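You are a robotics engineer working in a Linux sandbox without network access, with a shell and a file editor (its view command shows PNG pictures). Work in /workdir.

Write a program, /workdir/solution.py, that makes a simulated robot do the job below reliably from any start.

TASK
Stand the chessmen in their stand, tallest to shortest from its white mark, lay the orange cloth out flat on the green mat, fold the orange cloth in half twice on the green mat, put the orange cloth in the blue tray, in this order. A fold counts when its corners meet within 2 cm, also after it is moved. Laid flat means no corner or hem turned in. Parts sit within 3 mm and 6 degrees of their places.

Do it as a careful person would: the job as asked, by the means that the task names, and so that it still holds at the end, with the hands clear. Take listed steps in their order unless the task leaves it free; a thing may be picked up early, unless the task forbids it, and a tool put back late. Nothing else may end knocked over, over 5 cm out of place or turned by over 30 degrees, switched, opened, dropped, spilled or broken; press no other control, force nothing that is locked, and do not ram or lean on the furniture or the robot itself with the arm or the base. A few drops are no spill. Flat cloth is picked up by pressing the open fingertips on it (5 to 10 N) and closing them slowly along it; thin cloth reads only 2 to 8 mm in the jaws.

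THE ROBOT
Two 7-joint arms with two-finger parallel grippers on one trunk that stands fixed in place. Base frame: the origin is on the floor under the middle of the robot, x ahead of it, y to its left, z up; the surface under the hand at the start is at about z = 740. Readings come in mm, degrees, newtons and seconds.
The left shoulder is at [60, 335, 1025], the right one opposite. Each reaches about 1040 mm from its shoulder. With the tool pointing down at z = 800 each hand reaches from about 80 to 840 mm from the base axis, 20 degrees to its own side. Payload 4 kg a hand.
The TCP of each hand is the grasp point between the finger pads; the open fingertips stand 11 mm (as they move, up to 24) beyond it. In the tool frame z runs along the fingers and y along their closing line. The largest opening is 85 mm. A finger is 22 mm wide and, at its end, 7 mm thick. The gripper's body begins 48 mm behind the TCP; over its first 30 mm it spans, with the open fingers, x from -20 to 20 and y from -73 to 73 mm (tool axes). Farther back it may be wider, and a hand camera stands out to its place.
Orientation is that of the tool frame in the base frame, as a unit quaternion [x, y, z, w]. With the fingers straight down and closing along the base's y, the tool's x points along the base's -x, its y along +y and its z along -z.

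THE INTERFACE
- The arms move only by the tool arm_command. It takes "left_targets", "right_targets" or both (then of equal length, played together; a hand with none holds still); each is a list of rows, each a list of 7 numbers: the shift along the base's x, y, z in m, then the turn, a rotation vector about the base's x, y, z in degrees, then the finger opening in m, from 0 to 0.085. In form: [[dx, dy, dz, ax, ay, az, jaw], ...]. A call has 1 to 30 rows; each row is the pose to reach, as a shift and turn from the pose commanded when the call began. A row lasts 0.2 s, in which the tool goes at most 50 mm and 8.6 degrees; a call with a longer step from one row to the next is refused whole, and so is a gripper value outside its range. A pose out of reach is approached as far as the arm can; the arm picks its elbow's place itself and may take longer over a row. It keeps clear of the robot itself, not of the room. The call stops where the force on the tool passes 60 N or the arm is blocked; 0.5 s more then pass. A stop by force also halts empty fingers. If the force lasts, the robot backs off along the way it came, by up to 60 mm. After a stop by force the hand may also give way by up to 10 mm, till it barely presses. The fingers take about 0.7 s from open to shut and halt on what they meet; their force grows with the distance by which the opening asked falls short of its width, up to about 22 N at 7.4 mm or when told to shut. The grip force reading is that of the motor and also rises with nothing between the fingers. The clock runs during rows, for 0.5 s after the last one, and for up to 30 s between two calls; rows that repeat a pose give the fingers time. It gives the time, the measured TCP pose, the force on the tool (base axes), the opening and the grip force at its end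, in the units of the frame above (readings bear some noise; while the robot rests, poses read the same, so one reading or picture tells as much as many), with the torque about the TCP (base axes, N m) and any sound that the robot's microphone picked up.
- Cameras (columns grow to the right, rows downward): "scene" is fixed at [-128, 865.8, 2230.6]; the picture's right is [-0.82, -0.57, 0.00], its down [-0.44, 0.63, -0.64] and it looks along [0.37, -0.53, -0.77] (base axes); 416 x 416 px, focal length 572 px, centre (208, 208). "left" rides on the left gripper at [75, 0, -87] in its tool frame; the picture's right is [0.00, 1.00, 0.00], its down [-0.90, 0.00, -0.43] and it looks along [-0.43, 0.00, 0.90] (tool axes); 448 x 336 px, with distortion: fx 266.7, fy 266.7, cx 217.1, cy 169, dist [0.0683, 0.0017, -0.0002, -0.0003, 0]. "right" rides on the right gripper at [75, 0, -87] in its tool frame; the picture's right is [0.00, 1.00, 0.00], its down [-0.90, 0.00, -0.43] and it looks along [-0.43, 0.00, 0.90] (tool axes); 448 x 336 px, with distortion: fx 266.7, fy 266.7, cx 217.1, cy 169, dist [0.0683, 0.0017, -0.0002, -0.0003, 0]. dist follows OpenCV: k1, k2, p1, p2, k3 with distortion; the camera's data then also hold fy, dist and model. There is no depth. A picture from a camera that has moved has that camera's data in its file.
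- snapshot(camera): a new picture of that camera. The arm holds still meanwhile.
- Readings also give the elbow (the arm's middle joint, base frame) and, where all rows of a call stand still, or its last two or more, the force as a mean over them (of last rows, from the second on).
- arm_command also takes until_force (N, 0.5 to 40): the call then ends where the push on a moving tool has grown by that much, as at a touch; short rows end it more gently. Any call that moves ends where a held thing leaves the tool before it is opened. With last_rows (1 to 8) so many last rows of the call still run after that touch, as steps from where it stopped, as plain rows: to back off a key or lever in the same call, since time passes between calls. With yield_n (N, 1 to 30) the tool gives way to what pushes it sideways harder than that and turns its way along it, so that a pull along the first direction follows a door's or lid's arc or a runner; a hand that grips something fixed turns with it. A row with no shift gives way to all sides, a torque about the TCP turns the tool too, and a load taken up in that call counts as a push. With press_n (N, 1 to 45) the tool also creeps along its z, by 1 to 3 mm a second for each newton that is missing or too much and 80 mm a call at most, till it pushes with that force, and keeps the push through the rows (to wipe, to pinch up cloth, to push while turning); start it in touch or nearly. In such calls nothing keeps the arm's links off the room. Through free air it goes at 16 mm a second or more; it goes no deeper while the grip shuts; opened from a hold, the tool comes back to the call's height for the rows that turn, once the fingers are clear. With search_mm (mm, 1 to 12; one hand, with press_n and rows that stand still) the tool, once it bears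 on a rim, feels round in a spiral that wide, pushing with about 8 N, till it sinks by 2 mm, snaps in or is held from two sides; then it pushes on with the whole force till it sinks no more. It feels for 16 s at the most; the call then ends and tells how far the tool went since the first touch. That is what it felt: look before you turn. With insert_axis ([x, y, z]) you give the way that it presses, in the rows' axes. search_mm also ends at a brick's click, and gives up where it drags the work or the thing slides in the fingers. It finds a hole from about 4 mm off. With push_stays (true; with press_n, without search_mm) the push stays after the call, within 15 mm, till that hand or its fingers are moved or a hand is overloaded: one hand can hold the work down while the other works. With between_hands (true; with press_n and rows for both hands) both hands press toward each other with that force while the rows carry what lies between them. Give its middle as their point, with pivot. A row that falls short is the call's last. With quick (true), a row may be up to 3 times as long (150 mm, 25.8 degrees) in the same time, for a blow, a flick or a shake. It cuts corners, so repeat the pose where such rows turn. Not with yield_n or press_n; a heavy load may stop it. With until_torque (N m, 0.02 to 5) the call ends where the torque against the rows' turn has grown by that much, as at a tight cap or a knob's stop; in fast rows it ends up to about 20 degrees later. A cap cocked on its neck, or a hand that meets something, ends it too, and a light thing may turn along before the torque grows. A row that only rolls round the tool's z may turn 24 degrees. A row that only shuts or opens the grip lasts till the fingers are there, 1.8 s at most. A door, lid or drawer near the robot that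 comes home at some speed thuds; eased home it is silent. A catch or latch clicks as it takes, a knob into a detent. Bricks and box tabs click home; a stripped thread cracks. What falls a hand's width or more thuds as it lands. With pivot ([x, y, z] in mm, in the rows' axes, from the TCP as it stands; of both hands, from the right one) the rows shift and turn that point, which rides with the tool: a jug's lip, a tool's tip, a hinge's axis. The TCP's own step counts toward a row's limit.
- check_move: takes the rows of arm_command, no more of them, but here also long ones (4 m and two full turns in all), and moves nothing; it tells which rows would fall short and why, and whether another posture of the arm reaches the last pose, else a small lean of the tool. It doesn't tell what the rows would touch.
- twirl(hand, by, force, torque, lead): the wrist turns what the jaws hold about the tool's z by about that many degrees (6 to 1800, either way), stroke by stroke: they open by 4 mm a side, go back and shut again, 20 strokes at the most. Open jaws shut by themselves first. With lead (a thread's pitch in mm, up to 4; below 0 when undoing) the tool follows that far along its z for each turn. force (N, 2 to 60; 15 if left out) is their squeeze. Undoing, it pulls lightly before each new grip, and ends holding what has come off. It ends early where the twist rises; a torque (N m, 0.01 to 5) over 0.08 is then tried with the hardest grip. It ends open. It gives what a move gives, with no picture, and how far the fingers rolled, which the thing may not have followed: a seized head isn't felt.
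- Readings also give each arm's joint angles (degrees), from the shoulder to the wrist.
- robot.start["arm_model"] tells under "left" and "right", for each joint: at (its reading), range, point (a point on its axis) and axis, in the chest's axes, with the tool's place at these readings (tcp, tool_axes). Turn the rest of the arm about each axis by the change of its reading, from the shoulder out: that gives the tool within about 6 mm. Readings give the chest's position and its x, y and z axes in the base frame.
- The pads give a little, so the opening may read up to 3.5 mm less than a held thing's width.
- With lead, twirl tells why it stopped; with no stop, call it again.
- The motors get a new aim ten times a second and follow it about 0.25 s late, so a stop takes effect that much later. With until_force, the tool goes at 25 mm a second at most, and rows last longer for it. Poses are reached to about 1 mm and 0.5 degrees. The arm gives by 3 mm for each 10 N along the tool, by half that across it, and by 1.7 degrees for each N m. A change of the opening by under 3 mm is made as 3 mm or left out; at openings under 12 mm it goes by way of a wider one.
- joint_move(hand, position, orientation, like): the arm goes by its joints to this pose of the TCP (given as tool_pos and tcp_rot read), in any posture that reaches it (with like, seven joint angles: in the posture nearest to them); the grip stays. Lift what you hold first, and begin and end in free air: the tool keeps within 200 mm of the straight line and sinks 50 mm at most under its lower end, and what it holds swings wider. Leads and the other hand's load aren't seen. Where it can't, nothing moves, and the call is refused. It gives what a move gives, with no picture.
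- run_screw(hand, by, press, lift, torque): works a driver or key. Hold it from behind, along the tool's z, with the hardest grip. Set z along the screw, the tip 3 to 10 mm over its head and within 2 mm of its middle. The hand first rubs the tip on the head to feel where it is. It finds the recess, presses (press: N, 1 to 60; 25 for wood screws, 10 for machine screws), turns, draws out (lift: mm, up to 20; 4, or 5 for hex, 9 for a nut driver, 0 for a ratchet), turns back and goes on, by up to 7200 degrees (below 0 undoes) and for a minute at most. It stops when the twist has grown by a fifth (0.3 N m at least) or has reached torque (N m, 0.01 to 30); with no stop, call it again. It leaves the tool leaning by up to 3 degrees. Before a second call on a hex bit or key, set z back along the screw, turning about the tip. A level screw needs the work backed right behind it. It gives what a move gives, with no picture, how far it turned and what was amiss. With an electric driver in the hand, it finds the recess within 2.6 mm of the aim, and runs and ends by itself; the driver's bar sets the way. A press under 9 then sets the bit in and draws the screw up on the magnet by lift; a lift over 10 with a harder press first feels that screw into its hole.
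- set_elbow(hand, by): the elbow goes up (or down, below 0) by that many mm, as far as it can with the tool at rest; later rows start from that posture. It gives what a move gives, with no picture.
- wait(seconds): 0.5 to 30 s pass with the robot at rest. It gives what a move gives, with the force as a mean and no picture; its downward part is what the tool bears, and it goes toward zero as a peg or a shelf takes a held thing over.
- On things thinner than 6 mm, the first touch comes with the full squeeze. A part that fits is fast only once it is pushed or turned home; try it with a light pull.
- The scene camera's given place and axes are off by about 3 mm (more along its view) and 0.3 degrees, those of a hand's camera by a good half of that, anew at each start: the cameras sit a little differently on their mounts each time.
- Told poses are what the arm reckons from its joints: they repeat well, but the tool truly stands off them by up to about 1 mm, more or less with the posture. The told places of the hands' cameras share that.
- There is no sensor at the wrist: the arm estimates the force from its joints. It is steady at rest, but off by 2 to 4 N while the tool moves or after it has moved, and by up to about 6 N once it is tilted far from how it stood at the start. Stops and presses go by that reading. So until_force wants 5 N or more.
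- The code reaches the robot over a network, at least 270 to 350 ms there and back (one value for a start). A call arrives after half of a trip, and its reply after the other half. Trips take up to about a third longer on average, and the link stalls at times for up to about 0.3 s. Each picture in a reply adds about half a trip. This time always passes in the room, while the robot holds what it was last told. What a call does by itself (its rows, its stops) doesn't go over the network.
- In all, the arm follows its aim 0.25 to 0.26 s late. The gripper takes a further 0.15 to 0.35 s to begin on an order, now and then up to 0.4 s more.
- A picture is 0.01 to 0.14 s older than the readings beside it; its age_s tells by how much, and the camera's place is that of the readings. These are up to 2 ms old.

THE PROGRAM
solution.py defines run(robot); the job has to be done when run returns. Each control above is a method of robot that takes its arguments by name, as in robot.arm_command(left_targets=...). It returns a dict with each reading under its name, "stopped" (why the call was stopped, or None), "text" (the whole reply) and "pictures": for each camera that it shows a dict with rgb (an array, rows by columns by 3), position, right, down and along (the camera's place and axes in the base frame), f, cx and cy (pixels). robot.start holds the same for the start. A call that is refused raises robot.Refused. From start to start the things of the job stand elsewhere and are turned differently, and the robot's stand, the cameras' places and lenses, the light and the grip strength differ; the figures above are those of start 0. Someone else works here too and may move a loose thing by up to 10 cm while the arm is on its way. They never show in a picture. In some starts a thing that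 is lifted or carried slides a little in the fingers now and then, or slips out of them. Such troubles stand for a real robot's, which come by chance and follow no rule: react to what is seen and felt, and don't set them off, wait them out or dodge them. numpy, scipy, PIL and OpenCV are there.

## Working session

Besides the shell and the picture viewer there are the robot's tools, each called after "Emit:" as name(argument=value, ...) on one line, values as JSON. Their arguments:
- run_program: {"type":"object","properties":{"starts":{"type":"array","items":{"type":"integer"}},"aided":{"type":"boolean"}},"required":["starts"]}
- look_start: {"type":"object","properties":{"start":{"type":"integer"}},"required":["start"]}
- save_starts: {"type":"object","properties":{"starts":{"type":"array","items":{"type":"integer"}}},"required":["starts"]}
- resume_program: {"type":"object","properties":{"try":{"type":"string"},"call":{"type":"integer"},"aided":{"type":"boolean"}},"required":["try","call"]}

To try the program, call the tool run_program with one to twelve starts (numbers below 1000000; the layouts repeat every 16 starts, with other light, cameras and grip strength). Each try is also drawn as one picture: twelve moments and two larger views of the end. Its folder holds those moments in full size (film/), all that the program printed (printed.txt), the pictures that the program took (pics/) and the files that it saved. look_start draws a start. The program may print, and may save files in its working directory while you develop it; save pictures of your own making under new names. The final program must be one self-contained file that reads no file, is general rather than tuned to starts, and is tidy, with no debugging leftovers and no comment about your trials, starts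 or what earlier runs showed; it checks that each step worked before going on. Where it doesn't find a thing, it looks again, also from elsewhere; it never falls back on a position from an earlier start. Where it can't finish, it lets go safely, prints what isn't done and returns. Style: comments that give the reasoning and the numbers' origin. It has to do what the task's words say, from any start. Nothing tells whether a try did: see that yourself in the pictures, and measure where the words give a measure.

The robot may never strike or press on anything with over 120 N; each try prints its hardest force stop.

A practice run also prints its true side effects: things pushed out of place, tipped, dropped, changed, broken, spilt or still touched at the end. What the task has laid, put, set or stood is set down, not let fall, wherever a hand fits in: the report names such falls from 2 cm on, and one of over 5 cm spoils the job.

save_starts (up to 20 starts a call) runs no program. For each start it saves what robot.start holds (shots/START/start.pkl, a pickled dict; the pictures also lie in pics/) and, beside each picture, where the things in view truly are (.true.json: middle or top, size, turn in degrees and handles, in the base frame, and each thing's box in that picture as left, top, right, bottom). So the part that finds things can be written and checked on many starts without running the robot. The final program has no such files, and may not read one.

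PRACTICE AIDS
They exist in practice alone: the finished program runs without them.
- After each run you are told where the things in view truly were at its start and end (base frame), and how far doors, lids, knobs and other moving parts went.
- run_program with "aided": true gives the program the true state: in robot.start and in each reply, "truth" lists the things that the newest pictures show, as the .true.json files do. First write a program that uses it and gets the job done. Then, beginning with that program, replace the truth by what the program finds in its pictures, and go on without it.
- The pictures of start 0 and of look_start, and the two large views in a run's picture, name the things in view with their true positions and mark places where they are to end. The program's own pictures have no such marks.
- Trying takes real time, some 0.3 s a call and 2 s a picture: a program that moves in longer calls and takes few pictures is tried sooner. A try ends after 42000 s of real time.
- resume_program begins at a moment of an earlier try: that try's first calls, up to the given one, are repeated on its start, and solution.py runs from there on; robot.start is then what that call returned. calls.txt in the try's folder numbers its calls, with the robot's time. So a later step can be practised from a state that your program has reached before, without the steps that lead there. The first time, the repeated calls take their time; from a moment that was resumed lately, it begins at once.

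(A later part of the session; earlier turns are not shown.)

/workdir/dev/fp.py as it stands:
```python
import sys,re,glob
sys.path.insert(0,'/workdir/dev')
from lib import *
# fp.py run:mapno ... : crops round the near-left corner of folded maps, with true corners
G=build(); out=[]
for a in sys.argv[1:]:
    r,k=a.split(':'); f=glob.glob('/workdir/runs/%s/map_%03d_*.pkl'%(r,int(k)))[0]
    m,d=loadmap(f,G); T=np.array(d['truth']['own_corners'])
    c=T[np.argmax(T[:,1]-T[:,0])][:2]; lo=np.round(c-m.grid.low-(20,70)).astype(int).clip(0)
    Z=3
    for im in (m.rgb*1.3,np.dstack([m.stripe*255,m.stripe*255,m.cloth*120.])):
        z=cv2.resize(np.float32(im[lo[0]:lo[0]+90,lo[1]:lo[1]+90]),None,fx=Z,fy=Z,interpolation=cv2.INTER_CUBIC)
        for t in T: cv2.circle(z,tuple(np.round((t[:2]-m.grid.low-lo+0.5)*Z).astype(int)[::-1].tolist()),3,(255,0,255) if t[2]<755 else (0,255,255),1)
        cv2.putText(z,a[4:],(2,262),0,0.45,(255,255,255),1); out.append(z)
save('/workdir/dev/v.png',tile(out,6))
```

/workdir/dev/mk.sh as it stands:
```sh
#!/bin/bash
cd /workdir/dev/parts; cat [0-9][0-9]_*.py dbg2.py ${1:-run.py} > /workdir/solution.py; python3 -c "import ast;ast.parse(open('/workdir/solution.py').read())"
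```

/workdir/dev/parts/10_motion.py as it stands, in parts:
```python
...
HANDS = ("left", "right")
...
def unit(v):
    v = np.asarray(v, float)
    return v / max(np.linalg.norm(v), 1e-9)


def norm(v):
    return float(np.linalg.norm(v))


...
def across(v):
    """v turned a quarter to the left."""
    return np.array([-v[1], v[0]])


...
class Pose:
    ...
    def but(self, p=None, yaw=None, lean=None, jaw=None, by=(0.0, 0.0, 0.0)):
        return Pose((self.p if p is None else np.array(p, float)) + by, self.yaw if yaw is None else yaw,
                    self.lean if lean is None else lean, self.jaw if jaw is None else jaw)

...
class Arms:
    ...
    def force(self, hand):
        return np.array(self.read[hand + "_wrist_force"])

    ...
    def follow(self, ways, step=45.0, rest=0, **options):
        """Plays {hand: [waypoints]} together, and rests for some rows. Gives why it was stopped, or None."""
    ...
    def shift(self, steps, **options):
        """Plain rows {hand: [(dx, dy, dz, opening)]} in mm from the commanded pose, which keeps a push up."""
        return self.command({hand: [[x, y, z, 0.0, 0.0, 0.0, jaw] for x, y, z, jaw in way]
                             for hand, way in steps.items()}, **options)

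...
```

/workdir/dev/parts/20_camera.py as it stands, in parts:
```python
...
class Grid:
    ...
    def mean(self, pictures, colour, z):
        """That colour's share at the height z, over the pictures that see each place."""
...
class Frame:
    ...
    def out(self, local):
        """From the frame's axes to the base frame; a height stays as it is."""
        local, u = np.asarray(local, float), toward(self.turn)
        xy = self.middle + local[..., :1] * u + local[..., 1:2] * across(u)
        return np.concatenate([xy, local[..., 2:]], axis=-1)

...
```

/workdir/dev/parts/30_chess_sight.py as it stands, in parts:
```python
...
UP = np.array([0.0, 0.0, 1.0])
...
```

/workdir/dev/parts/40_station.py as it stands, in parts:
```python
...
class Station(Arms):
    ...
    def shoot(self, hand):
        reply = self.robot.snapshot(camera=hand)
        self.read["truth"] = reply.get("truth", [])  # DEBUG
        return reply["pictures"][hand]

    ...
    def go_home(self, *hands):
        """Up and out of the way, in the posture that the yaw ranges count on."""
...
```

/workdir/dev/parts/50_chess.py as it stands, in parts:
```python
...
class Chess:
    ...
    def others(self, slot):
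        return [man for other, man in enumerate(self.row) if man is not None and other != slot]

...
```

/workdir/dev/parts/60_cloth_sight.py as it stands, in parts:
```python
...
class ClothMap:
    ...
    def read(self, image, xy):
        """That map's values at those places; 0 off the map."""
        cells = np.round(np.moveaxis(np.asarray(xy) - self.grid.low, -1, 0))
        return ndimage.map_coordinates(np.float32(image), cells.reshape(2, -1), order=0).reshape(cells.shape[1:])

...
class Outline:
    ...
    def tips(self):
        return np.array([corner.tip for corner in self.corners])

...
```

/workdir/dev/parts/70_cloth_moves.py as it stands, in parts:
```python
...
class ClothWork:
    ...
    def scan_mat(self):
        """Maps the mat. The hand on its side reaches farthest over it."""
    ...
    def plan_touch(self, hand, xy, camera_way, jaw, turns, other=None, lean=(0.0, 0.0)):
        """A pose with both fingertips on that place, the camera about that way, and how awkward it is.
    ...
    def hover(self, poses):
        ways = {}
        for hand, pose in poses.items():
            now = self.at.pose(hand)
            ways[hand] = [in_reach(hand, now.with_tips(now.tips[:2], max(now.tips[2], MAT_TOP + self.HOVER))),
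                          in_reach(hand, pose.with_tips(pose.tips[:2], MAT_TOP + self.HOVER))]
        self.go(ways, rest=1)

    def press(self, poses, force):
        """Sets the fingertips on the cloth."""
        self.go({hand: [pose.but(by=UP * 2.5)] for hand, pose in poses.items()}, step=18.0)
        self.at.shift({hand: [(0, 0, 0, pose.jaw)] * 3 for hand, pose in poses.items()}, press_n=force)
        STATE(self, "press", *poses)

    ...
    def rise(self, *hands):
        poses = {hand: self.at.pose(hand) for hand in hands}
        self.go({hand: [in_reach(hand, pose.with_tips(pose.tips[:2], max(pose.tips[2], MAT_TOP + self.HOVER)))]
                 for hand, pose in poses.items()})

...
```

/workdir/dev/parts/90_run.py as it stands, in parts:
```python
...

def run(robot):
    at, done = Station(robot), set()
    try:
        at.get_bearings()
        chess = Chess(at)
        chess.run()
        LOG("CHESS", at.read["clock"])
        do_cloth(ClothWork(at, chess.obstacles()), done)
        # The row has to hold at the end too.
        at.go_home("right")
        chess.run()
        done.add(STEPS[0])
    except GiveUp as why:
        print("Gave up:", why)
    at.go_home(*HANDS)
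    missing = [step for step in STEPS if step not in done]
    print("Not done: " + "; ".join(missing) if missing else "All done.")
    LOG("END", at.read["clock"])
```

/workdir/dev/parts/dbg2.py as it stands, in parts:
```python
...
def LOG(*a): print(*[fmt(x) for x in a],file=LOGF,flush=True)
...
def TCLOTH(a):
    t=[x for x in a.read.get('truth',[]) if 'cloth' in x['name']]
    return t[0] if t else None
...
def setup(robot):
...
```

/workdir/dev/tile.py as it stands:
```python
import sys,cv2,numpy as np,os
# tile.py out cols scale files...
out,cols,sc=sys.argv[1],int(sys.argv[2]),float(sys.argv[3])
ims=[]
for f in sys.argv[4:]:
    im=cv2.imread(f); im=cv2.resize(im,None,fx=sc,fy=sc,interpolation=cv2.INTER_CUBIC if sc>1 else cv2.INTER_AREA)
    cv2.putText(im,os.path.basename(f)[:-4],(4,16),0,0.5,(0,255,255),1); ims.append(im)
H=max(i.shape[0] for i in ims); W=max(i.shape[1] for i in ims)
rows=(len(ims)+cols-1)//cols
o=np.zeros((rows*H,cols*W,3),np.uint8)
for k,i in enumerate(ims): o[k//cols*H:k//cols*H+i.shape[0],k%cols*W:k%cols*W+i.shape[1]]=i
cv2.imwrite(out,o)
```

View /workdir/dev/v.png

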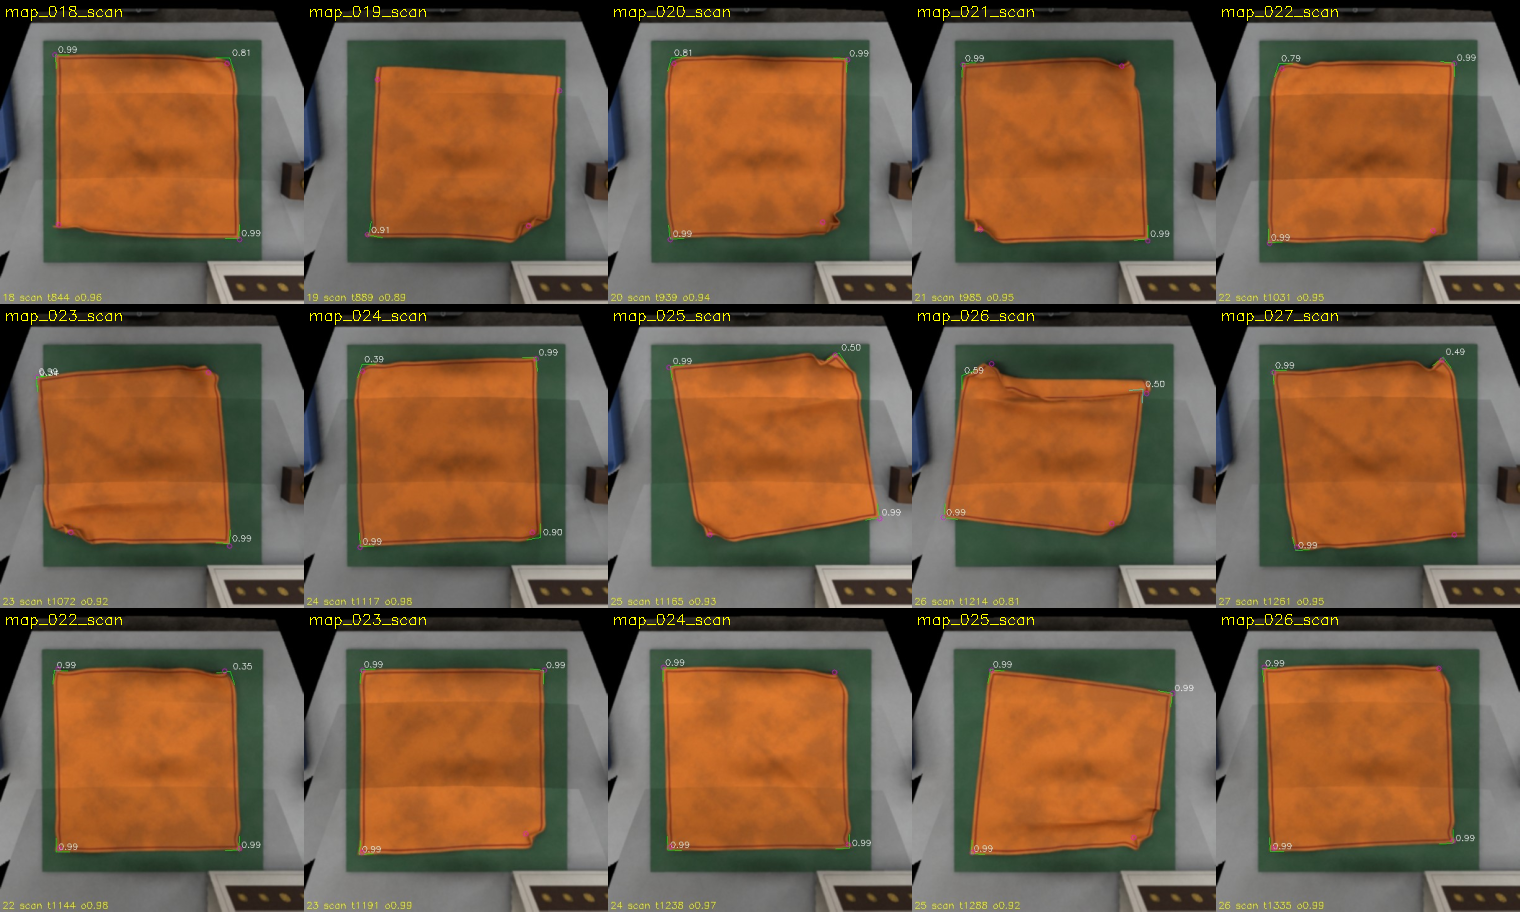

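```bash
cd /workdir && grep -nE " (10[23][0-9])\.[0-9]" runs/116_start121/calls.txt | tail -8 | cut -c1-120; grep -E "^MAP 2[2]" runs/116_start121/log.txt | cut -c1-250
cat > dev/parts/e15.py <<'E'
def run(robot):
    at,w=setup(robot)
    def corners():
        at.shoot('scene'); return np.array(TCLOTH(at)['own_corners'])
    def show(tag):
        T=corners(); LOG(tag,'t%.0f'%at.read['clock'],T.round().astype(int),TCLOTH(at)['top_z']); return T
    T=show('START'); mid=T[:,:2].mean(0)
    at.go_home(*HANDS)
    def iron(hand,k,depth,force,rows,shift=0.0):
        T=corners(); others=np.delete(T,k,0)[:,:2]
        opp=others[np.argmax(np.linalg.norm(others-T[k,:2],axis=1))]; inward=unit(opp-T[k,:2])
        tip=opp-inward*415
        pose,cost=w.plan_touch(hand,tip+inward*depth,inward,14.0,{0:0,180:0.1,90:1,-90:1})
        w.hover({hand:pose}); w.press({hand:pose},min(force,10))
        at.shift({hand:[(*(-inward*shift*min((r+1)/max(shift/4,1),1)),0,14.0) for r in range(rows)]},press_n=force)
        LOG('  pressed',at.force(hand),at.pose(hand).tips[2])
        w.rise(hand); show('IRON k%d d%d F%d n%d s%d'%(k,depth,force,rows,shift)); at.shoot(hand)
    k=int(np.argmax(T[:,2])); j=int(np.argsort(T[:,2])[-2])
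    iron('left',k,45,4,6,10)
    iron('left',k,24,4,4,5)
    iron('left',k,12,4,4)
    iron('left',k,12,25,25)
    iron('left',k,30,25,25)
    robot.wait(seconds=30); show('WAIT')
    at.go_home('left')
    iron('right',j,24,4,4,5)
    iron('right',j,10,25,25)
    iron('right',j,30,40,28)
    robot.wait(seconds=30); show('WAIT')
    at.go_home('right'); w.scan_mat()
E
sed -i 's/^def run(robot):/def run(robot):/' dev/parts/90_run.py; bash dev/mk.sh e15.py
```

```text
458:458 1026.5 s snapshot
459:459 1028.5 s arm_command
460:460 1028.9 s snapshot
461:461 1030.9 s arm_command
462:462 1031.3 s snapshot
463:463 1035.6 s arm_command
464:464 1037.7 s arm_command
465:465 1039.2 s arm_command
MAP 22 scan t1031 open 0.95 [[[366 209] 0.99 F e2] [[656 -90] 0.99 F e2] [[368 -73] 0.79 F e9]] | [[[658 -89 754] [375 -69 756] [368 209 745] [638 176 771]] 771.00 0.96]
```

Emit:
resume_program(try="116_start121", call=462, aided=true)

```text
start 121: the program crashed; ended at 1109 s after 46 calls; force stops 0; side effects: none; picture: runs/117_start121/film.png
truly, at the start (base frame, mm): walnut display stand middle [566.0, 415.0, 750.0], turned -94.0 degrees; brass king middle [338.0, 311.0, 780.0], turned -101.0 degrees; brass queen middle [385.0, 500.0, 775.0], turned 99.0 degrees; brass bishop middle [388.0, 269.0, 770.0], turned -130.0 degrees; brass rook middle [436.0, 280.0, 765.0], turned 137.0 degrees; brass pawn middle [430.0, 342.0, 761.0], turned -76.0 degrees; brass pawn middle [488.0, 267.0, 761.0], turned -26.0 degrees; orange cloth middle [706.0, -273.0, 758.0], its own corners [[673.0, -188.0, 741.0], [610.0, -253.0, 754.0], [790.0, -327.0, 741.0], [776.0, -209.0, 745.0]], 29% lying open; green mat top [512.0, 70.0, 744.0], turned 90.0 degrees;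 blue tray top [437.0, -259.0, 744.0], turned 95.0 degrees; blue tray middle [437.0, -259.0, 752.0], turned -85.0 degrees; chessmen leaflet middle [786.0, 370.0, 873.0], turned -90.0 degrees
truly, at the end (base frame, mm): walnut display stand middle [566.0, 415.0, 750.0], turned -94.0 degrees; brass king middle [573.0, 520.0, 792.0], turned -96.0 degrees; brass queen middle [570.0, 478.0, 787.0], turned 108.0 degrees; brass bishop middle [568.0, 436.0, 782.0], turned -113.0 degrees; brass rook middle [565.0, 394.0, 777.0], turned 153.0 degrees; brass pawn middle [562.0, 352.0, 773.0], turned -64.0 degrees; brass pawn middle [559.0, 310.0, 773.0], turned -19.0 degrees; orange cloth middle [513.0, 57.0, 746.0], its own corners [[657.0, -89.0, 755.0], [375.0, -69.0, 756.0], [369.0, 209.0, 745.0], [639.0, 178.0, 762.0]], 98% lying open; blue tray top [437.0, -259.0, 744.0], turned 95.0 degrees; chessmen leaflet middle [787.0, 370.0, 873.0], turned -90.0 degrees; blue tray middle [437.0, -259.0, 752.0], turned -85.0 degrees
Traceback (most recent call last):
  File "solution.py", line 2198, in run
    iron('left',k,30,25,25)
    ~~~~^^^^^^^^^^^^^^^^^^^
  File "solution.py", line 2192, in iron
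    w.rise(hand); show('IRON k%d d%d F%d n%d s%d'%(k,depth,force,rows,shift)); at.shoot(hand)
    ~~~~~~^^^^^^
  File "solution.py", line 1536, in rise
    self.go({hand: [in_reach(hand, pose.with_tips(pose.tips[:2], max(pose.tips[2], MAT_TOP + self.HOVER)))]
    ~~~~~~~^^^^^^^^^^^^^^^^^^^^^^^^^^^^^^^^^^^^^^^^^^^^^^^^^^^^^^^^^^^^^^^^^^^^^^^^^^^^^^^^^^^^^^^^^^^^^^^^
  File "solution.py", line 1453, in go
    raise LookAgain(stopped)
<run_path>.LookAgain: stopped in row 3 (left hand): the held thing left the tool; the commanded pose is now the measured one
```

```bash
cd /workdir && grep -vE "^  go" runs/117_start121/log.txt | cut -c1-170; python3 dev/tile.py dev/v.png 3 1 $(ls runs/117_start121/pics/*_left.png | tail -3)
```

```text
setup [512.00 70.00] [437. -259.] 5.00 901
START t1041 [[658 -89 754] [375 -69 756] [368 209 745] [638 176 771]] 771.00
  press t1054 l [646 183 770] y43 l0 F [-1.8 1.2 4.7] w14.3
 pressed [-3.2 -1. 4.1] 746.07
IRON k3 d45 F4 n6 s10 t1058 [[657 -89 755] [375 -69 756] [369 209 745] [640 177 765]] 765.00
  press t1066 l [662 197 768] y43 l0 F [-3.4 1.3 3.6] w14.3
 pressed [-5.7 -1.6 4.3] 743.80
IRON k3 d24 F4 n4 s5 t1069 [[657 -89 755] [375 -69 756] [369 209 745] [640 177 765]] 765.00
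  press t1076 l [670 205 768] y43 l0 F [-2.7 1.2 4.1] w14.3
 pressed [-2.7 1. 4.3] 743.93
IRON k3 d12 F4 n4 s0 t1079 [[657 -89 755] [375 -69 756] [369 209 745] [640 177 765]] 765.00
  press t1086 l [671 205 768] y43 l0 F [-4.4 0.7 9.8] w14.3
 pressed [-4.5 -0.5 24.2] 743.83
IRON k3 d12 F25 n25 s0 t1093 [[657 -89 755] [375 -69 756] [369 209 745] [640 177 765]] 765.00
  press t1102 l [658 192 769] y43 l0 F [-5.7 2.4 11.1] w13.9
 pressed [-9.1 3.3 24.1] 744.97
 > stopped in row 3 (left hand): the held thing left the tool; the commanded pose is now the measured one
```

View /workdir/dev/v.png

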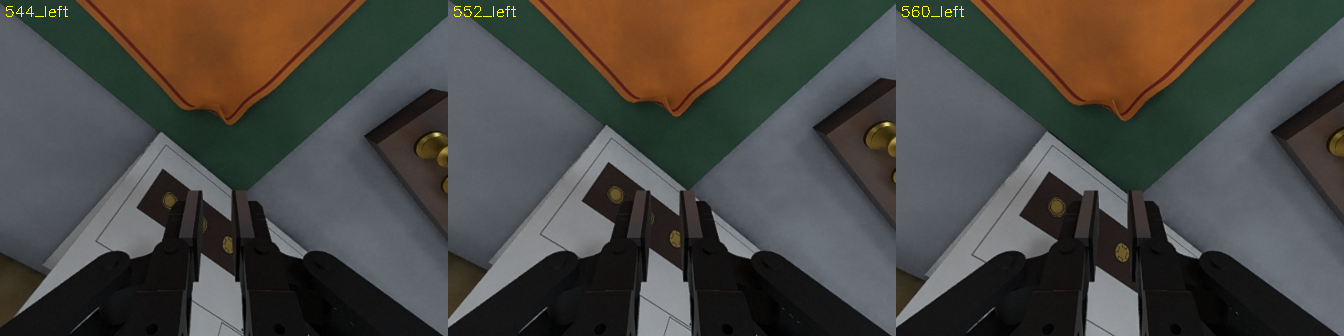

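```bash
cd /workdir && cat > dev/parts/e15.py <<'E'
def run(robot):
    at,w=setup(robot)
    def corners():
        at.shoot('scene'); return np.array(TCLOTH(at)['own_corners'])
    def show(tag):
        T=corners(); LOG(tag,'t%.0f'%at.read['clock'],T.round().astype(int),TCLOTH(at)['top_z']); return T
    T=show('START'); mid=T[:,:2].mean(0)
    at.go_home(*HANDS)
    def sweep(hand,k,start,end,high,force,rows,jaw=14.0):
        T=corners(); others=np.delete(T,k,0)[:,:2]
        opp=others[np.argmax(np.linalg.norm(others-T[k,:2],axis=1))]; inward=unit(opp-T[k,:2])
        tip=opp-inward*415
        pose,cost=w.plan_touch(hand,tip+inward*end,across(inward),jaw,{0:0,180:0.1})
        first=pose.but(by=(*inward*(start-end),0))
        w.hover({hand:first})
        at.follow({hand:[first.but(by=UP*high)]},step=20,rest=1)
        at.follow({hand:[pose.but(by=UP*high)]},step=8,rest=1)
        LOG('  swept',at.force(hand),at.pose(hand).tips[2])
        if force: at.shift({hand:[(0,0,0,jaw) for r in range(rows)]},press_n=force)
        LOG('  pressed',at.force(hand),at.pose(hand).tips[2])
        for _ in range(2):
            try: w.rise(hand); break
            except LookAgain as e: LOG(e)
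        show('SWEEP k%d %d-%d h%.1f F%d n%d'%(k,start,end,high,force,rows)); at.shoot(hand)
    k=int(np.argmax(T[:,2])); j=int(np.argsort(T[:,2])[-2])
    sweep('left',k,85,25,3.5,5,4)
    sweep('left',k,85,15,3.0,5,4)
    sweep('left',k,85,15,3.0,25,25)
    sweep('left',k,60,0,2.0,0,0)
    robot.wait(seconds=30); show('WAIT')
    at.go_home('left')
    sweep('right',j,85,20,3.0,5,4)
    sweep('right',j,85,20,3.0,25,25)
    sweep('right',j,60,0,2.0,0,0)
    at.go_home('right'); w.scan_mat()
E
bash dev/mk.sh e15.py
```

```text
(no output)
```

Emit:
resume_program(try="116_start121", call=462, aided=true)

```text
start 121: the program crashed; ended at 1190 s after 74 calls; force stops 2, the hardest at 71 N; side effects: none; picture: runs/118_start121/film.png
truly, at the start (base frame, mm): walnut display stand middle [566.0, 415.0, 750.0], turned -94.0 degrees; brass king middle [338.0, 311.0, 780.0], turned -101.0 degrees; brass queen middle [385.0, 500.0, 775.0], turned 99.0 degrees; brass bishop middle [388.0, 269.0, 770.0], turned -130.0 degrees; brass rook middle [436.0, 280.0, 765.0], turned 137.0 degrees; brass pawn middle [430.0, 342.0, 761.0], turned -76.0 degrees; brass pawn middle [488.0, 267.0, 761.0], turned -26.0 degrees; orange cloth middle [706.0, -273.0, 758.0], its own corners [[673.0, -188.0, 741.0], [610.0, -253.0, 754.0], [790.0, -327.0, 741.0], [776.0, -209.0, 745.0]], 29% lying open; green mat top [512.0, 70.0, 744.0], turned 90.0 degrees; blue tray top [437.0, -259.0, 744.0], turned 95.0 degrees; blue tray middle [437.0, -259.0, 752.0], turned -85.0 degrees; chessmen leaflet middle [786.0, 370.0, 873.0], turned -90.0 degrees
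truly, at the end (base frame, mm): walnut display stand middle [566.0, 415.0, 750.0], turned -94.0 degrees; brass king middle [573.0, 520.0, 792.0], turned -96.0 degrees; brass queen middle [570.0, 478.0, 787.0], turned 108.0 degrees; brass bishop middle [568.0, 436.0, 782.0], turned -113.0 degrees; brass rook middle [565.0, 394.0, 777.0], turned 153.0 degrees; brass pawn middle [562.0, 352.0, 773.0], turned -64.0 degrees; brass pawn middle [559.0, 310.0, 773.0], turned -19.0 degrees; orange cloth middle [626.0, 170.0, 751.0], its own corners [[769.0, 34.0, 748.0], [482.0, 42.0, 753.0], [496.0, 290.0, 741.0], [712.0, 285.0, 813.0]], 81% lying open; green mat top [512.0, 70.0, 744.0], turned 90.0 degrees; blue tray top [437.0, -259.0, 744.0], turned 95.0 degrees; blue tray middle [437.0, -259.0, 752.0], turned -85.0 degrees; chessmen leaflet middle [804.0, 380.0, 873.0], turned -90.0 degrees
Traceback (most recent call last):
  File "solution.py", line 2210, in run
    at.go_home('right'); w.scan_mat()
                         ~~~~~~~~~~^^
  File "solution.py", line 1444, in scan_mat
    raise LookAgain("the cloth isn't all on the mat")
<run_path>.LookAgain: the cloth isn't all on the mat
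```

```bash
cd /workdir && d=$(ls -d runs/* | tail -1); grep -vE "^  go" $d/log.txt | cut -c1-170; python3 dev/tile.py dev/v.png 4 0.8 $(ls $d/pics/*_left.png | tail -7 | head -4) $(ls $d/pics/*_right.png | tail -3) $d/map_*.jpg
```

```text
setup [512.00 70.00] [437. -259.] 5.00 901
START t1041 [[658 -89 754] [375 -69 756] [368 209 745] [638 176 771]] 771.00
 swept [-0.5 0.2 -0.2] 747.21
 pressed [-3.1 1.2 6.4] 745.61
SWEEP k3 85-25 h3.5 F5 n4 t1058 [[684 -62 754] [402 -40 756] [402 242 745] [678 215 774]] 774.00
 swept [-6.5 -3.9 8.3] 744.92
 pressed [-4. -2.5 4.3] 744.90
SWEEP k3 85-15 h3.0 F5 n4 t1070 [[728 -20 746] [446 4 756] [448 285 741] [697 257 781]] 781.00
 swept [-35.1 -18. 16.9] 746.23
 pressed [-34.7 -16.5 24.9] 745.46
SWEEP k3 85-15 h3.0 F25 n25 t1086 [[770 34 747] [488 50 756] [496 290 741] [714 286 817]] 817.00
 swept [-9.8 -0.2 5.2] 795.54
 pressed [-9.8 -0.2 5.2] 795.54
 > stops so far: 2, the hardest at 71 N
SWEEP k3 60-0 h2.0 F0 n0 t1095 [[769 34 748] [488 50 756] [496 290 741] [712 285 814]] 814.00
WAIT t1095 [[769 34 748] [488 50 756] [496 290 741] [712 285 814]] 814.00
 > stops so far: 2, the hardest at 71 N
 swept [-0.4 2. -0.6] 746.41
 pressed [-1.7 0.4 5.6] 744.11
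 > stops so far: 2, the hardest at 71 N
SWEEP k1 85-20 h3.0 F5 n4 t1149 [[769 34 748] [481 44 753] [496 290 741] [712 285 813]] 813.00
 > stops so far: 2, the hardest at 71 N
 swept [-0.6 1.8 -0.9] 747.47
 pressed [-6.2 -4.4 24.7] 744.01
 > stops so far: 2, the hardest at 71 N
SWEEP k1 85-20 h3.0 F25 n25 t1165 [[769 34 748] [482 42 753] [496 290 741] [712 285 813]] 813.00
 > stops so far: 2, the hardest at 71 N
 swept [-1.1 2.4 -1. ] 745.83
 pressed [-1.1 2.4 -1. ] 745.83
 > stops so far: 2, the hardest at 71 N
SWEEP k1 60-0 h2.0 F0 n0 t1174 [[769 34 748] [482 42 753] [496 290 741] [712 285 813]] 813.00
 > stops so far: 2, the hardest at 71 N
 > stops so far: 2, the hardest at 71 N
 > stops so far: 2, the hardest at 71 N
MAP 1 scan t1189 open 0.83 [[[477 40] 0.99 F e5]] | [[[769 34 748] [482 42 753] [496 290 741] [712 285 813]] 813.00 0.81]
```

View /workdir/dev/v.png

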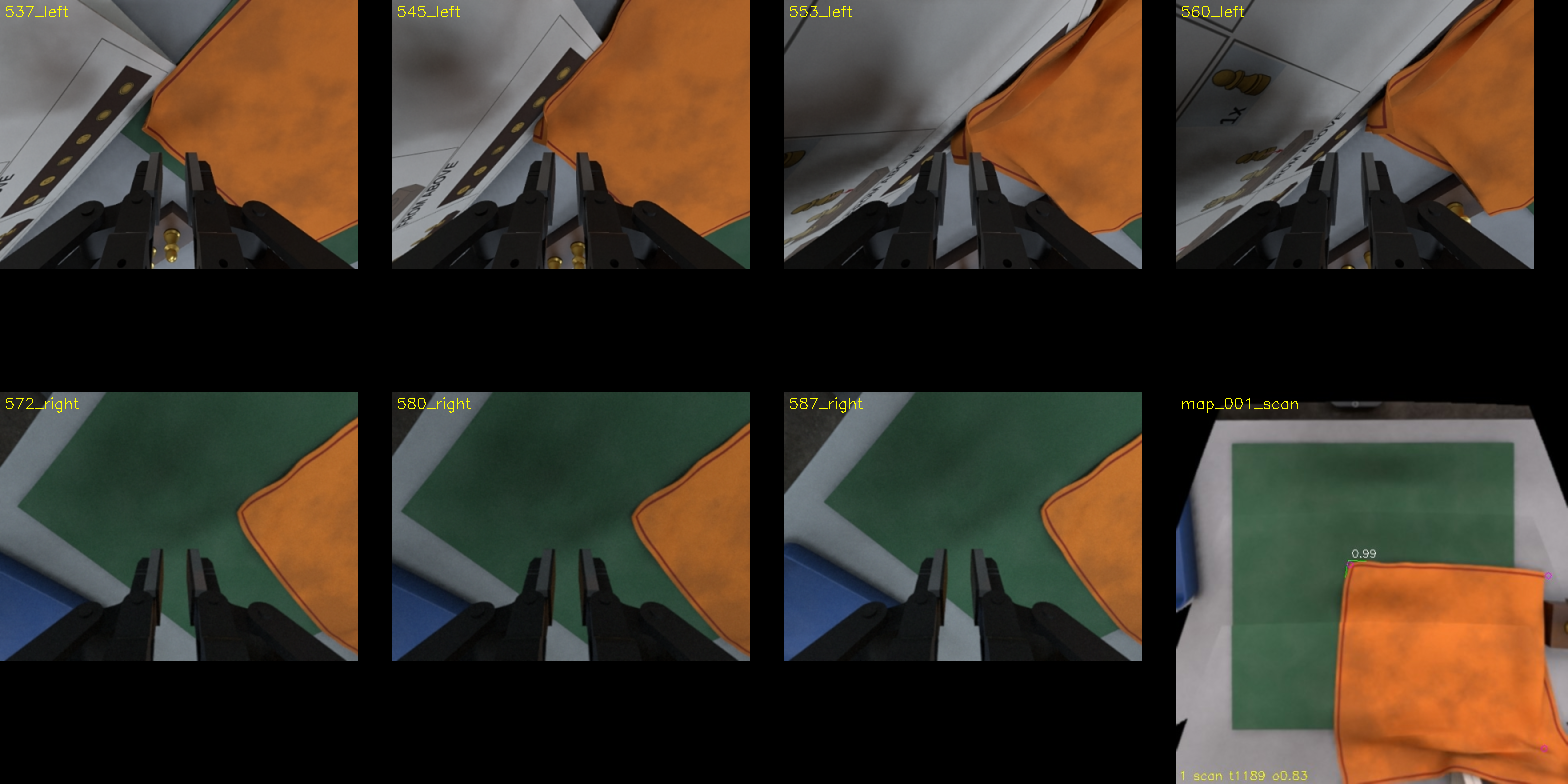

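```bash
cd /workdir && cat > dev/parts/e15.py <<'E'
def run(robot):
    at,w=setup(robot)
    def corners():
        at.shoot('scene'); return np.array(TCLOTH(at)['own_corners'])
    def show(tag):
        T=corners(); LOG(tag,'t%.0f'%at.read['clock'],T.round().astype(int),TCLOTH(at)['top_z']); return T
    T=show('START'); mid=T[:,:2].mean(0)
    at.go_home(*HANDS)
    def geo(k):
        T=corners(); others=np.delete(T,k,0)[:,:2]
        opp=others[np.argmax(np.linalg.norm(others-T[k,:2],axis=1))]; inward=unit(opp-T[k,:2])
        return opp-inward*415,inward
    def hold(hand,k):
        tip,inward=geo(k)
        pose,cost=w.plan_touch(hand,tip+inward*300,inward,14.0,w.ANY_WAY); LOG('hold',cost)
        w.hover({hand:pose}); w.press({hand:pose},8)
    def sweep(hand,k,start,end,high,force,rows,jaw=14.0):
        tip,inward=geo(k)
        pose,cost=w.plan_touch(hand,tip+inward*end,across(inward),jaw,{0:0,180:0.1}); LOG('cost',cost)
        if cost>10: return
        first=pose.but(by=(*inward*(start-end),0))
        w.hover({hand:first})
        at.follow({hand:[first.but(by=UP*high)]},step=20,rest=1)
        at.follow({hand:[pose.but(by=UP*high)]},step=8,rest=1)
        LOG('  swept',at.force(hand),at.pose(hand).tips[2])
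        if force: at.shift({hand:[(0,0,0,jaw) for r in range(rows)]},press_n=force)
        show('  pressed')
        for _ in range(2):
            try: w.rise(hand); break
            except LookAgain as e: LOG(e)
        show('SWEEP k%d %d-%d h%.1f F%d n%d'%(k,start,end,high,force,rows)); at.shoot(hand)
    k=int(np.argmax(T[:,2])); j=int(np.argsort(T[:,2])[-2])
    hold('right',k)
    sweep('left',k,85,25,3.5,5,4)
    sweep('left',k,85,15,3.0,5,4)
    sweep('left',k,85,15,3.0,25,25)
    sweep('left',k,60,5,2.0,0,0)
    w.rise('right'); at.go_home(*HANDS); show('WAIT')
    hold('left',j)
    sweep('right',j,85,20,3.0,5,4)
    sweep('right',j,85,20,3.0,25,25)
    sweep('right',j,60,0,2.0,0,0)
    w.rise('left'); at.go_home('right'); w.scan_mat()
E
bash dev/mk.sh e15.py
```

```text
(no output)
```

Emit:
resume_program(try="116_start121", call=462, aided=true)

```text
start 121: the program ran to its end; ended at 1139 s after 63 calls; force stops 0; side effects: none; picture: runs/119_start121/film.png
truly, at the start (base frame, mm): walnut display stand middle [566.0, 415.0, 750.0], turned -94.0 degrees; brass king middle [338.0, 311.0, 780.0], turned -101.0 degrees; brass queen middle [385.0, 500.0, 775.0], turned 99.0 degrees; brass bishop middle [388.0, 269.0, 770.0], turned -130.0 degrees; brass rook middle [436.0, 280.0, 765.0], turned 137.0 degrees; brass pawn middle [430.0, 342.0, 761.0], turned -76.0 degrees; brass pawn middle [488.0, 267.0, 761.0], turned -26.0 degrees; orange cloth middle [706.0, -273.0, 758.0], its own corners [[673.0, -188.0, 741.0], [610.0, -253.0, 754.0], [790.0, -327.0, 741.0], [776.0, -209.0, 745.0]], 29% lying open; green mat top [512.0, 70.0, 744.0], turned 90.0 degrees; blue tray top [437.0, -259.0, 744.0], turned 95.0 degrees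; blue tray middle [437.0, -259.0, 752.0], turned -85.0 degrees; chessmen leaflet middle [786.0, 370.0, 873.0], turned -90.0 degrees
truly, at the end (base frame, mm): walnut display stand middle [566.0, 415.0, 750.0], turned -94.0 degrees; brass king middle [573.0, 520.0, 792.0], turned -96.0 degrees; brass queen middle [570.0, 478.0, 787.0], turned 108.0 degrees; brass bishop middle [568.0, 436.0, 782.0], turned -113.0 degrees; brass rook middle [565.0, 394.0, 777.0], turned 153.0 degrees; brass pawn middle [562.0, 352.0, 773.0], turned -64.0 degrees; brass pawn middle [559.0, 310.0, 773.0], turned -19.0 degrees; orange cloth middle [510.0, 57.0, 747.0], its own corners [[644.0, -94.0, 753.0], [374.0, -41.0, 754.0], [361.0, 193.0, 745.0], [632.0, 172.0, 771.0]], 88% lying open; green mat top [512.0, 70.0, 744.0], turned 90.0 degrees; blue tray top [437.0, -259.0, 744.0], turned 95.0 degrees; blue tray middle [437.0, -259.0, 752.0], turned -85.0 degrees
```

```bash
cd /workdir && d=$(ls -d runs/* | tail -1); grep -vE "^  go" $d/log.txt | cut -c1-170; python3 dev/tile.py dev/v.png 4 0.7 $(ls $d/pics/*_left.png | tail -7 | head -4) $(ls $d/pics/*_right.png | tail -3) $d/map_*.jpg
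```

```text
setup [512.00 70.00] [437. -259.] 5.00 901
START t1041 [[658 -89 754] [375 -69 756] [368 209 745] [638 176 771]] 771.00
hold 0.17
  press t1054 r [460 9 770] y28 l0 F [-1.9 -0.8 9.6] w14.3
cost 22.99
cost 27.68
cost 27.68
cost 29.26
WAIT t1063 [[658 -89 754] [375 -69 756] [368 209 745] [638 176 771]] 771.00
hold 0.00
  press t1075 l [554 97 769] y223 l0 F [-3.8 1.7 7.7] w13.9
cost 0.00
 swept [0.2 1.3 -1.4] 747.05
 pressed t1086 [[658 -89 754] [368 -80 754] [368 209 745] [638 176 771]] 771.00
SWEEP k1 85-20 h3.0 F5 n4 t1088 [[658 -89 754] [368 -80 754] [368 209 745] [638 176 771]] 771.00
cost 0.00
 swept [-0.8 1.1 -1.2] 746.80
 pressed t1102 [[657 -89 754] [366 -81 753] [368 209 745] [638 176 771]] 771.00
SWEEP k1 85-20 h3.0 F25 n25 t1104 [[657 -89 754] [366 -81 753] [368 209 745] [638 176 771]] 771.00
cost 0.00
 swept [6.7 7.1 11.4] 745.00
 pressed t1112 [[626 -97 755] [333 -109 744] [358 182 745] [631 170 771]] 771.00
 > stopped in row 3 (right hand): the held thing left the tool; the commanded pose is now the measured one
stopped in row 3 (right hand): the held thing left the tool; the commanded pose is now the measured one
SWEEP k1 60-0 h2.0 F0 n0 t1116 [[644 -94 753] [374 -41 754] [361 193 745] [632 172 771]] 771.00
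MAP 1 scan t1138 open 0.85 [[[358 192] 0.99 F e3] [[370 -41] 0.99 F e4] [[643 -95] 0.99 F e1] [[410 12] 0.58  e65]] | [[[644 -94 753] [374 -41 754] [361 193 745] [632 172
```

View /workdir/dev/v.png

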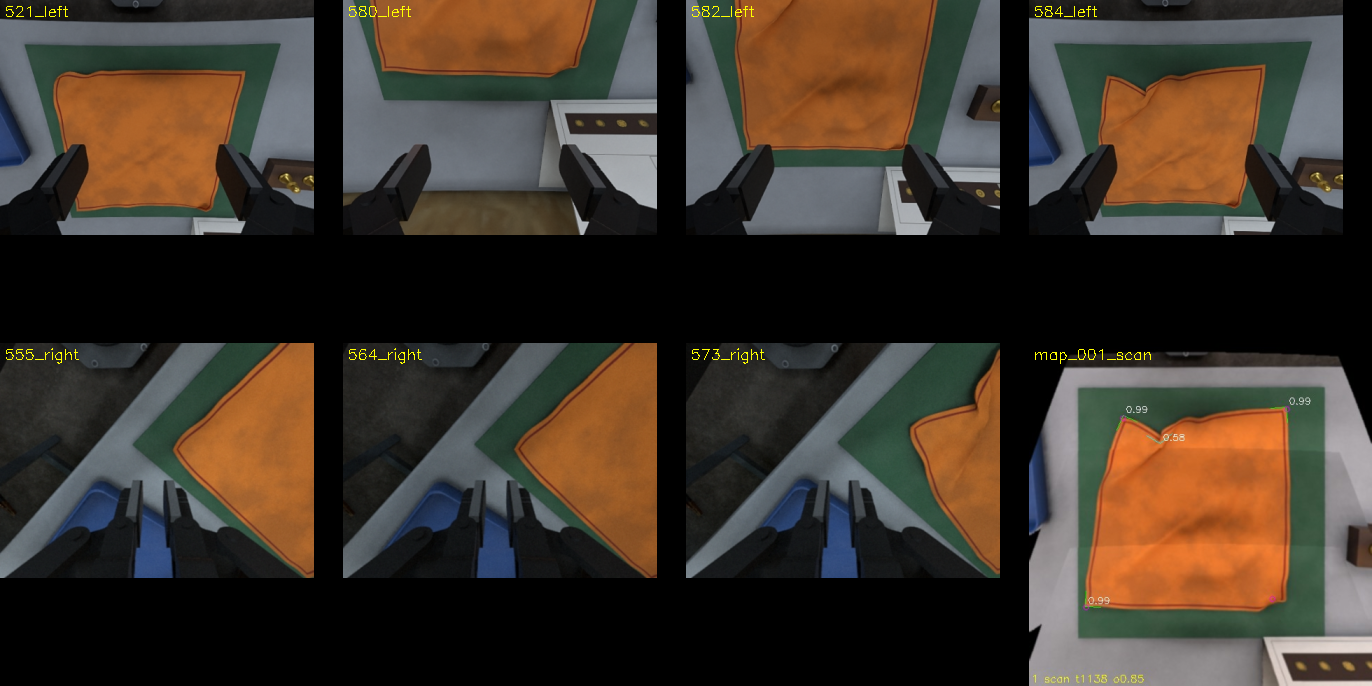

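```bash
cd /workdir && cat > dev/cz.py <<'E'
import sys,re,glob,numpy as np
# history of each own corner: K kite-pinched, L lay-pinched, then z and deficit in nearly flat scans
def nums(s): return np.array(re.findall(r'-?\d+\.?\d*',s),float)
def square_deficit(T):
    # distance to the opposite and the neighbours tells little for one corner; use parallelogram of the other three
    return None
for d in sys.argv[1:]:
    T=None; out=[]; 
    for l in open(d+'/log.txt'):
        if l.startswith('MAP'):
            v=nums(l.split('| ')[-1])
            if len(v)<14: continue
            T=v[:12].reshape(4,3)
            if ' scan ' in l and v[13]>0.88:
                D=np.linalg.norm(T[:,None,:2]-T[None,:,:2],axis=-1); s=np.sort(D,1)
                out.append('('+' '.join('%d'%(z-745) for z in T[:,2])+')')
        elif l.startswith('   pinch') and T is not None:
            hs=re.findall(r' ([lr]) \[([-\d ]+)\]',l); tag=''
            for h,p in hs:
                dist=np.linalg.norm(T[:,:2]-nums(p)[:2],axis=1); k=dist.argmin()
                if dist[k]<48: tag+=('L' if len(hs)==2 else 'K' if h=='r' else 'd')+str(k)
            if tag: out.append(tag)
        elif l.startswith('slide') and (not out or out[-1]!='s'): out.append('s')
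        elif l.startswith('FLAT'): out.append('FLAT nl%d ||'%np.argmax(T[:,1]-T[:,0]))
    print(d[5:],' '.join(out)[:420])
E
python3 dev/cz.py runs/116_* runs/112_*
```

```text
116_start111 (0 6 1 13) s (0 6 1 0) FLAT nl1 || (3 14 5 16) (7 1 3 0) s (4 0 2 0) FLAT nl1 ||
116_start112 (0 7 0 0) s (0 8 0 0) FLAT nl2 ||
116_start113 (4 19 0 0) (5 0 12 13) s (0 0 1 10) FLAT nl0 || (0 0 22 20) (8 13 0 0) (0 0 11 12) (14 12 0 0) (0 0 8 12) (10 12 0 0) (0 22 4 21) (9 4 0 0) (0 20 12 21) (8 0 0 0) (0 14 1 15) (5 0 0 0) (0 21 4 15)
116_start115 (9 7 6 0) (0 25 1 19) (6 0 3 0) (0 15 10 24) (8 0 0 0) (0 14 10 20) (8 0 6 0) (0 14 9 22) (7 0 0 0) (0 17 3 20) s (1 12 2 13) FLAT nl3 ||
116_start116 (1 0 0 18) (4 11 0 0) (0 0 1 14) (3 14 0 0) (0 12 2 16) s (0 8 2 8) FLAT nl0 ||
116_start117 (0 11 3 0) s (0 8 2 0) (3 0 0 8) s (2 0 0 6) FLAT nl1 ||
116_start118 (0 9 0 0) s (0 9 0 0) FLAT nl2 || (0 16 0 14) (0 4 0 0) s (0 3 0 0) (0 10 0 0) (0 0 0 29) (0 0 0 29) (0 11 0 0) s (0 11 0 0) FLAT nl3 ||
116_start120 (4 -3 0 1) (0 12 2 3) s (0 7 1 3) FLAT nl3 ||
116_start121 (-1 12 0 22) (10 23 0 0) (0 12 0 22) (12 20 0 0) (3 11 1 30) (6 24 1 0) (9 11 0 26) (6 23 1 0) (5 11 0 24) (2 21 0 0) (2 6 0 0) (6 0 0 0) s (6 0 0 0) (0 11 0 17) (16 0 0 0) (0 24 0 17) (4 0 0 0) (0 22 4 26) (9 0 0 0)
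116_start122 (0 20 0 0) (0 12 1 15) s (3 4 2 10) FLAT nl0 ||
116_start124 (0 0 2 2) s (0 0 1 3) FLAT nl1 ||
116_start125 (7 2 0 2) s (2 2 0 0) FLAT nl2 || (5 0 6 8) (0 12 5 11) (1 0 7 2) (0 22 5 9) (0 24 2 7) s (0 16 2 4) FLAT nl1 ||
112_start102 (2 12 0 0) (0 10 0 18) s (0 5 0 13) FLAT nl0 ||
112_start103 (6 2 0 6) s (5 2 0 1) FLAT nl3 ||
112_start105 (0 0 2 5) s (0 1 0 6) FLAT nl3 ||
112_start106 (0 15 0 0) s (0 14 0 0) FLAT nl2 ||
112_start107 (0 15 0 12) (0 0 0 20) (0 14 0 11) s (0 9 0 5) FLAT nl2 ||
112_start109 (30 0 0 0) (0 16 1 13) s (0 14 1 11) FLAT nl0 ||
112_start110 (0 10 4 1) s (0 8 2 0) (0 0 0 7) s (0 0 0 6) FLAT nl1 ||
112_start111 
112_start96 (2 9 0 0) s (0 8 0 0) FLAT nl2 ||
112_start97 (0 0 2 4) s (0 0 2 3) (3 7 0 14) s (1 5 0 8) FLAT nl2 ||
112_start98 (0 15 0 0) s (0 9 0 1) FLAT nl2 ||
112_start99 (4 0 0 16) s (3 0 0 12) FLAT nl2 ||
```

```bash
cd /workdir && sed -i "s/l.startswith('   pinch')/l.lstrip().startswith('pinch')/" dev/cz.py && python3 dev/cz.py runs/116_* runs/112_start10[2-9] runs/112_start9* | cut -c1-260
```

```text
116_start111 K1 K3 d1 L2L3 (0 6 1 13) s (0 6 1 0) FLAT nl1 || K0 d0 d0 K3 L0L2 L0L3 L1L2 L0L3 (3 14 5 16) L1L2 (7 1 3 0) s (4 0 2 0) FLAT nl1 ||
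116_start112 K3 d2 L1L0 (0 7 0 0) s (0 8 0 0) FLAT nl2 ||
116_start113 K0 K2 d1 L1L0 K1 d0 L0L1 (4 19 0 0) L3L2 (5 0 12 13) s (0 0 1 10) FLAT nl0 || K3 d3 L2L1 (0 0 22 20) L0L1 (8 13 0 0) L3L2 (0 0 11 12) L0L1 (14 12 0 0) L3L2 (0 0 8 12) L0L1 (10 12 0 0) L0L1 (0 22 4 21) L0L3 (9 4 0 0) L1L2 (0 20 12 21) L0L3 (8 0 0 0
116_start115 K3 K2 d1 K0 d3 L3L0 L3L0 (9 7 6 0) L2L1 (0 25 1 19) L3L0 (6 0 3 0) L2L1 (0 15 10 24) L3L0 (8 0 0 0) L2L1 (0 14 10 20) L3L0 (8 0 6 0) L2L1 (0 14 9 22) L3L0 (7 0 0 0) L0L1 (0 17 3 20) s (1 12 2 13) FLAT nl3 ||
116_start116 K3 K3 K0 K3 K1 K0 K0 K0 L2L3 (1 0 0 18) L1L0 (4 11 0 0) L2L3 (0 0 1 14) L1L0 (3 14 0 0) L1L2 (0 12 2 16) s (0 8 2 8) FLAT nl0 ||
116_start117 K3 L1L0 (0 11 3 0) s (0 8 2 0) L2L3 (3 0 0 8) s (2 0 0 6) FLAT nl1 ||
116_start118 K3 L1L0 (0 9 0 0) s (0 9 0 0) FLAT nl2 || K3 L0L1 (0 16 0 14) L3L2 (0 4 0 0) s (0 3 0 0) L0L1 (0 10 0 0) L3L2 (0 0 0 29) (0 0 0 29) L0L1 (0 11 0 0) s (0 11 0 0) FLAT nl3 ||
116_start120 K0 d3 L1L0 d1 d1 (4 -3 0 1) L2L1 (0 12 2 3) s (0 7 1 3) FLAT nl3 ||
116_start121 K0 d3 K0 K0 d3 K0 d3 L2L3 (-1 12 0 22) L1L0 (10 23 0 0) L2L3 (0 12 0 22) L1L0 (12 20 0 0) L3L0 (3 11 1 30) L2L1 (6 24 1 0) L3L0 (9 11 0 26) L2L1 (6 23 1 0) L3L0 (5 11 0 24) L3L0 (2 21 0 0) L2L1 L3L0 (2 6 0 0) L1L0 L2L3 (6 0 0 0) s (6 0 0 0) L1L0 (
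116_start122 K3 L1L0 (0 20 0 0) L1L2 (0 12 1 15) s (3 4 2 10) FLAT nl0 ||
116_start124 K0 d1 K2 d1 L3L2 L3L0 L1L0 L2L3 (0 0 2 2) s (0 0 1 3) FLAT nl1 ||
116_start125 K1 L3L1 d3 d3 (7 2 0 2) s (2 2 0 0) FLAT nl2 || K1 d3 K0 L2L1 (5 0 6 8) L2L3 (0 12 5 11) L1L0 (1 0 7 2) L2L3 (0 22 5 9) L1L0 L2L3 (0 24 2 7) s (0 16 2 4) FLAT nl1 ||
112_start102 K3 L1L0 (2 12 0 0) L1L2 (0 10 0 18) s (0 5 0 13) FLAT nl0 ||
112_start103 K3 d2 d2 K1 K1 d2 K1 L2 L0L1 (6 2 0 6) s (5 2 0 1) FLAT nl3 ||
112_start105 K0 d3 L2L1 (0 0 2 5) s (0 1 0 6) FLAT nl3 ||
112_start106 K3 L1L0 (0 15 0 0) s (0 14 0 0) FLAT nl2 ||
112_start107 K3 L1L0 (0 15 0 12) L2L3 (0 0 0 20) L1L0 (0 14 0 11) s (0 9 0 5) FLAT nl2 ||
112_start109 K1 K2 d0 L0L1 (30 0 0 0) L3L2 (0 16 1 13) s (0 14 1 11) FLAT nl0 ||
112_start96 K3 d2 L1L0 (2 9 0 0) s (0 8 0 0) FLAT nl2 ||
112_start97 K0 L2L1 (0 0 2 4) s (0 0 2 3) L3L0 (3 7 0 14) s (1 5 0 8) FLAT nl2 ||
112_start98 K3 L1L0 (0 15 0 0) s (0 9 0 1) FLAT nl2 ||
112_start99 K3 K1 L3L0 (4 0 0 16) s (3 0 0 12) FLAT nl2 ||
```

```bash
cd /workdir && for s in 113 116; do echo == $s; awk '/^FLAT/{f=1} f' runs/116_start$s/log.txt | grep -E "^(UP|DOWN|LET GO|PINCHED|STAGE)" | sed -E 's/ top .*//' | head -12 | cut -c1-110;  grep -B60 -m1 "^FLAT" runs/116_start$s/log.txt | grep ^MAP | tail -1 | sed 's/.*| //'; done; python3 dev/fp.py 116_start113:13 116_start113:14 116_start113:15 >/dev/null
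```

```text
== 113
UP c741 2.30 2.30 [[[541 13 766] [553 -281 767] [564 -287 766] [561 -3 774]]
DOWN c748 2.30 2.30 [[[453 11 752] [453 -281 749] [456 -286 745] [469 -9 745]]
LET GO c752 22.40 22.40 [[[454 11 752] [453 -280 749] [456 -286 745] [469 -9 745]]
PINCHED H c812 2.30 85.10 [[[446 -8 750] [445 -257 749] [444 -261 745] [465 -25 745]]
PINCHED C c835 2.30 6.50 [[[473 -3 751] [468 -256 747] [467 -260 745] [483 -26 745]]
UP c838 2.30 6.50 [[[461 -114 784] [462 -154 784] [460 -149 780] [465 -133 791]]
DOWN c846 2.30 3.00 [[[431 -16 753] [437 -22 745] [431 -17 747] [446 -33 748]]
LET GO c851 22.40 22.00 [[[427 -25 753] [434 -29 745] [428 -24 747] [443 -40 748]]
PINCHED3 c894 12.90 4.20 [[[423 -33 755] [434 -29 745] [428 -24 747] [443 -40 748]]
STAGE3 c899 12.90 4.20 [[[384 -253 749] [401 -238 745] [395 -233 747] [411 -248 748]]
DOWN3 c906 12.90 4.20 [[[412 -425 753] [425 -411 745] [423 -404 747] [439 -418 748]]
LET GO3 c910 23.60 23.90 [[[411 -423 751] [425 -411 745] [423 -404 747] [439 -418 748]]
[[[402 12 745] [402 -280 745] [698 -287 746] [687 -3 755]] 755.00 1.00]
== 116
UP c965 2.40 2.40 [[[508 114 762] [525 110 766] [534 -182 769] [502 -175 773]]
DOWN c972 2.40 2.40 [[[403 112 747] [404 107 745] [402 -185 745] [410 -179 754]]
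LET GO c976 22.40 22.40 [[[403 112 746] [404 107 745] [402 -185 745] [410 -179 754]]
PINCHED H c1034 2.40 85.20 [[[392 92 747] [393 87 745] [389 -159 745] [398 -152 754]]
PINCHED C c1056 2.40 2.00 [[[422 95 747] [421 92 745] [408 -158 745] [424 -152 754]]
UP c1058 2.40 2.00 [[[408 -6 778] [408 -24 780] [408 -25 774] [415 -65 786]]
DOWN c1066 2.00 1.60 [[[379 73 750] [377 71 747] [382 75 747] [408 49 745]]
LET GO c1069 22.00 21.60 [[[378 72 750] [377 71 747] [382 75 748] [408 49 745]]
PINCHED3 c1118 7.60 7.60 [[[383 76 750] [382 75 747] [384 78 746] [408 50 745]]
STAGE3 c1123 6.80 6.80 [[[341 -128 747] [342 -127 746] [343 -125 745] [373 -147 745]]
DOWN3 c1130 6.00 3.60 [[[387 -300 753] [389 -297 751] [387 -296 749] [393 -304 745]]
LET GO3 c1133 24.00 23.60 [[[388 -295 753] [389 -295 750] [387 -296 748] [393 -304 745]]
[[[364 118 745] [659 109 753] [660 -183 747] [370 -175 753]] 753.00 1.00]
```

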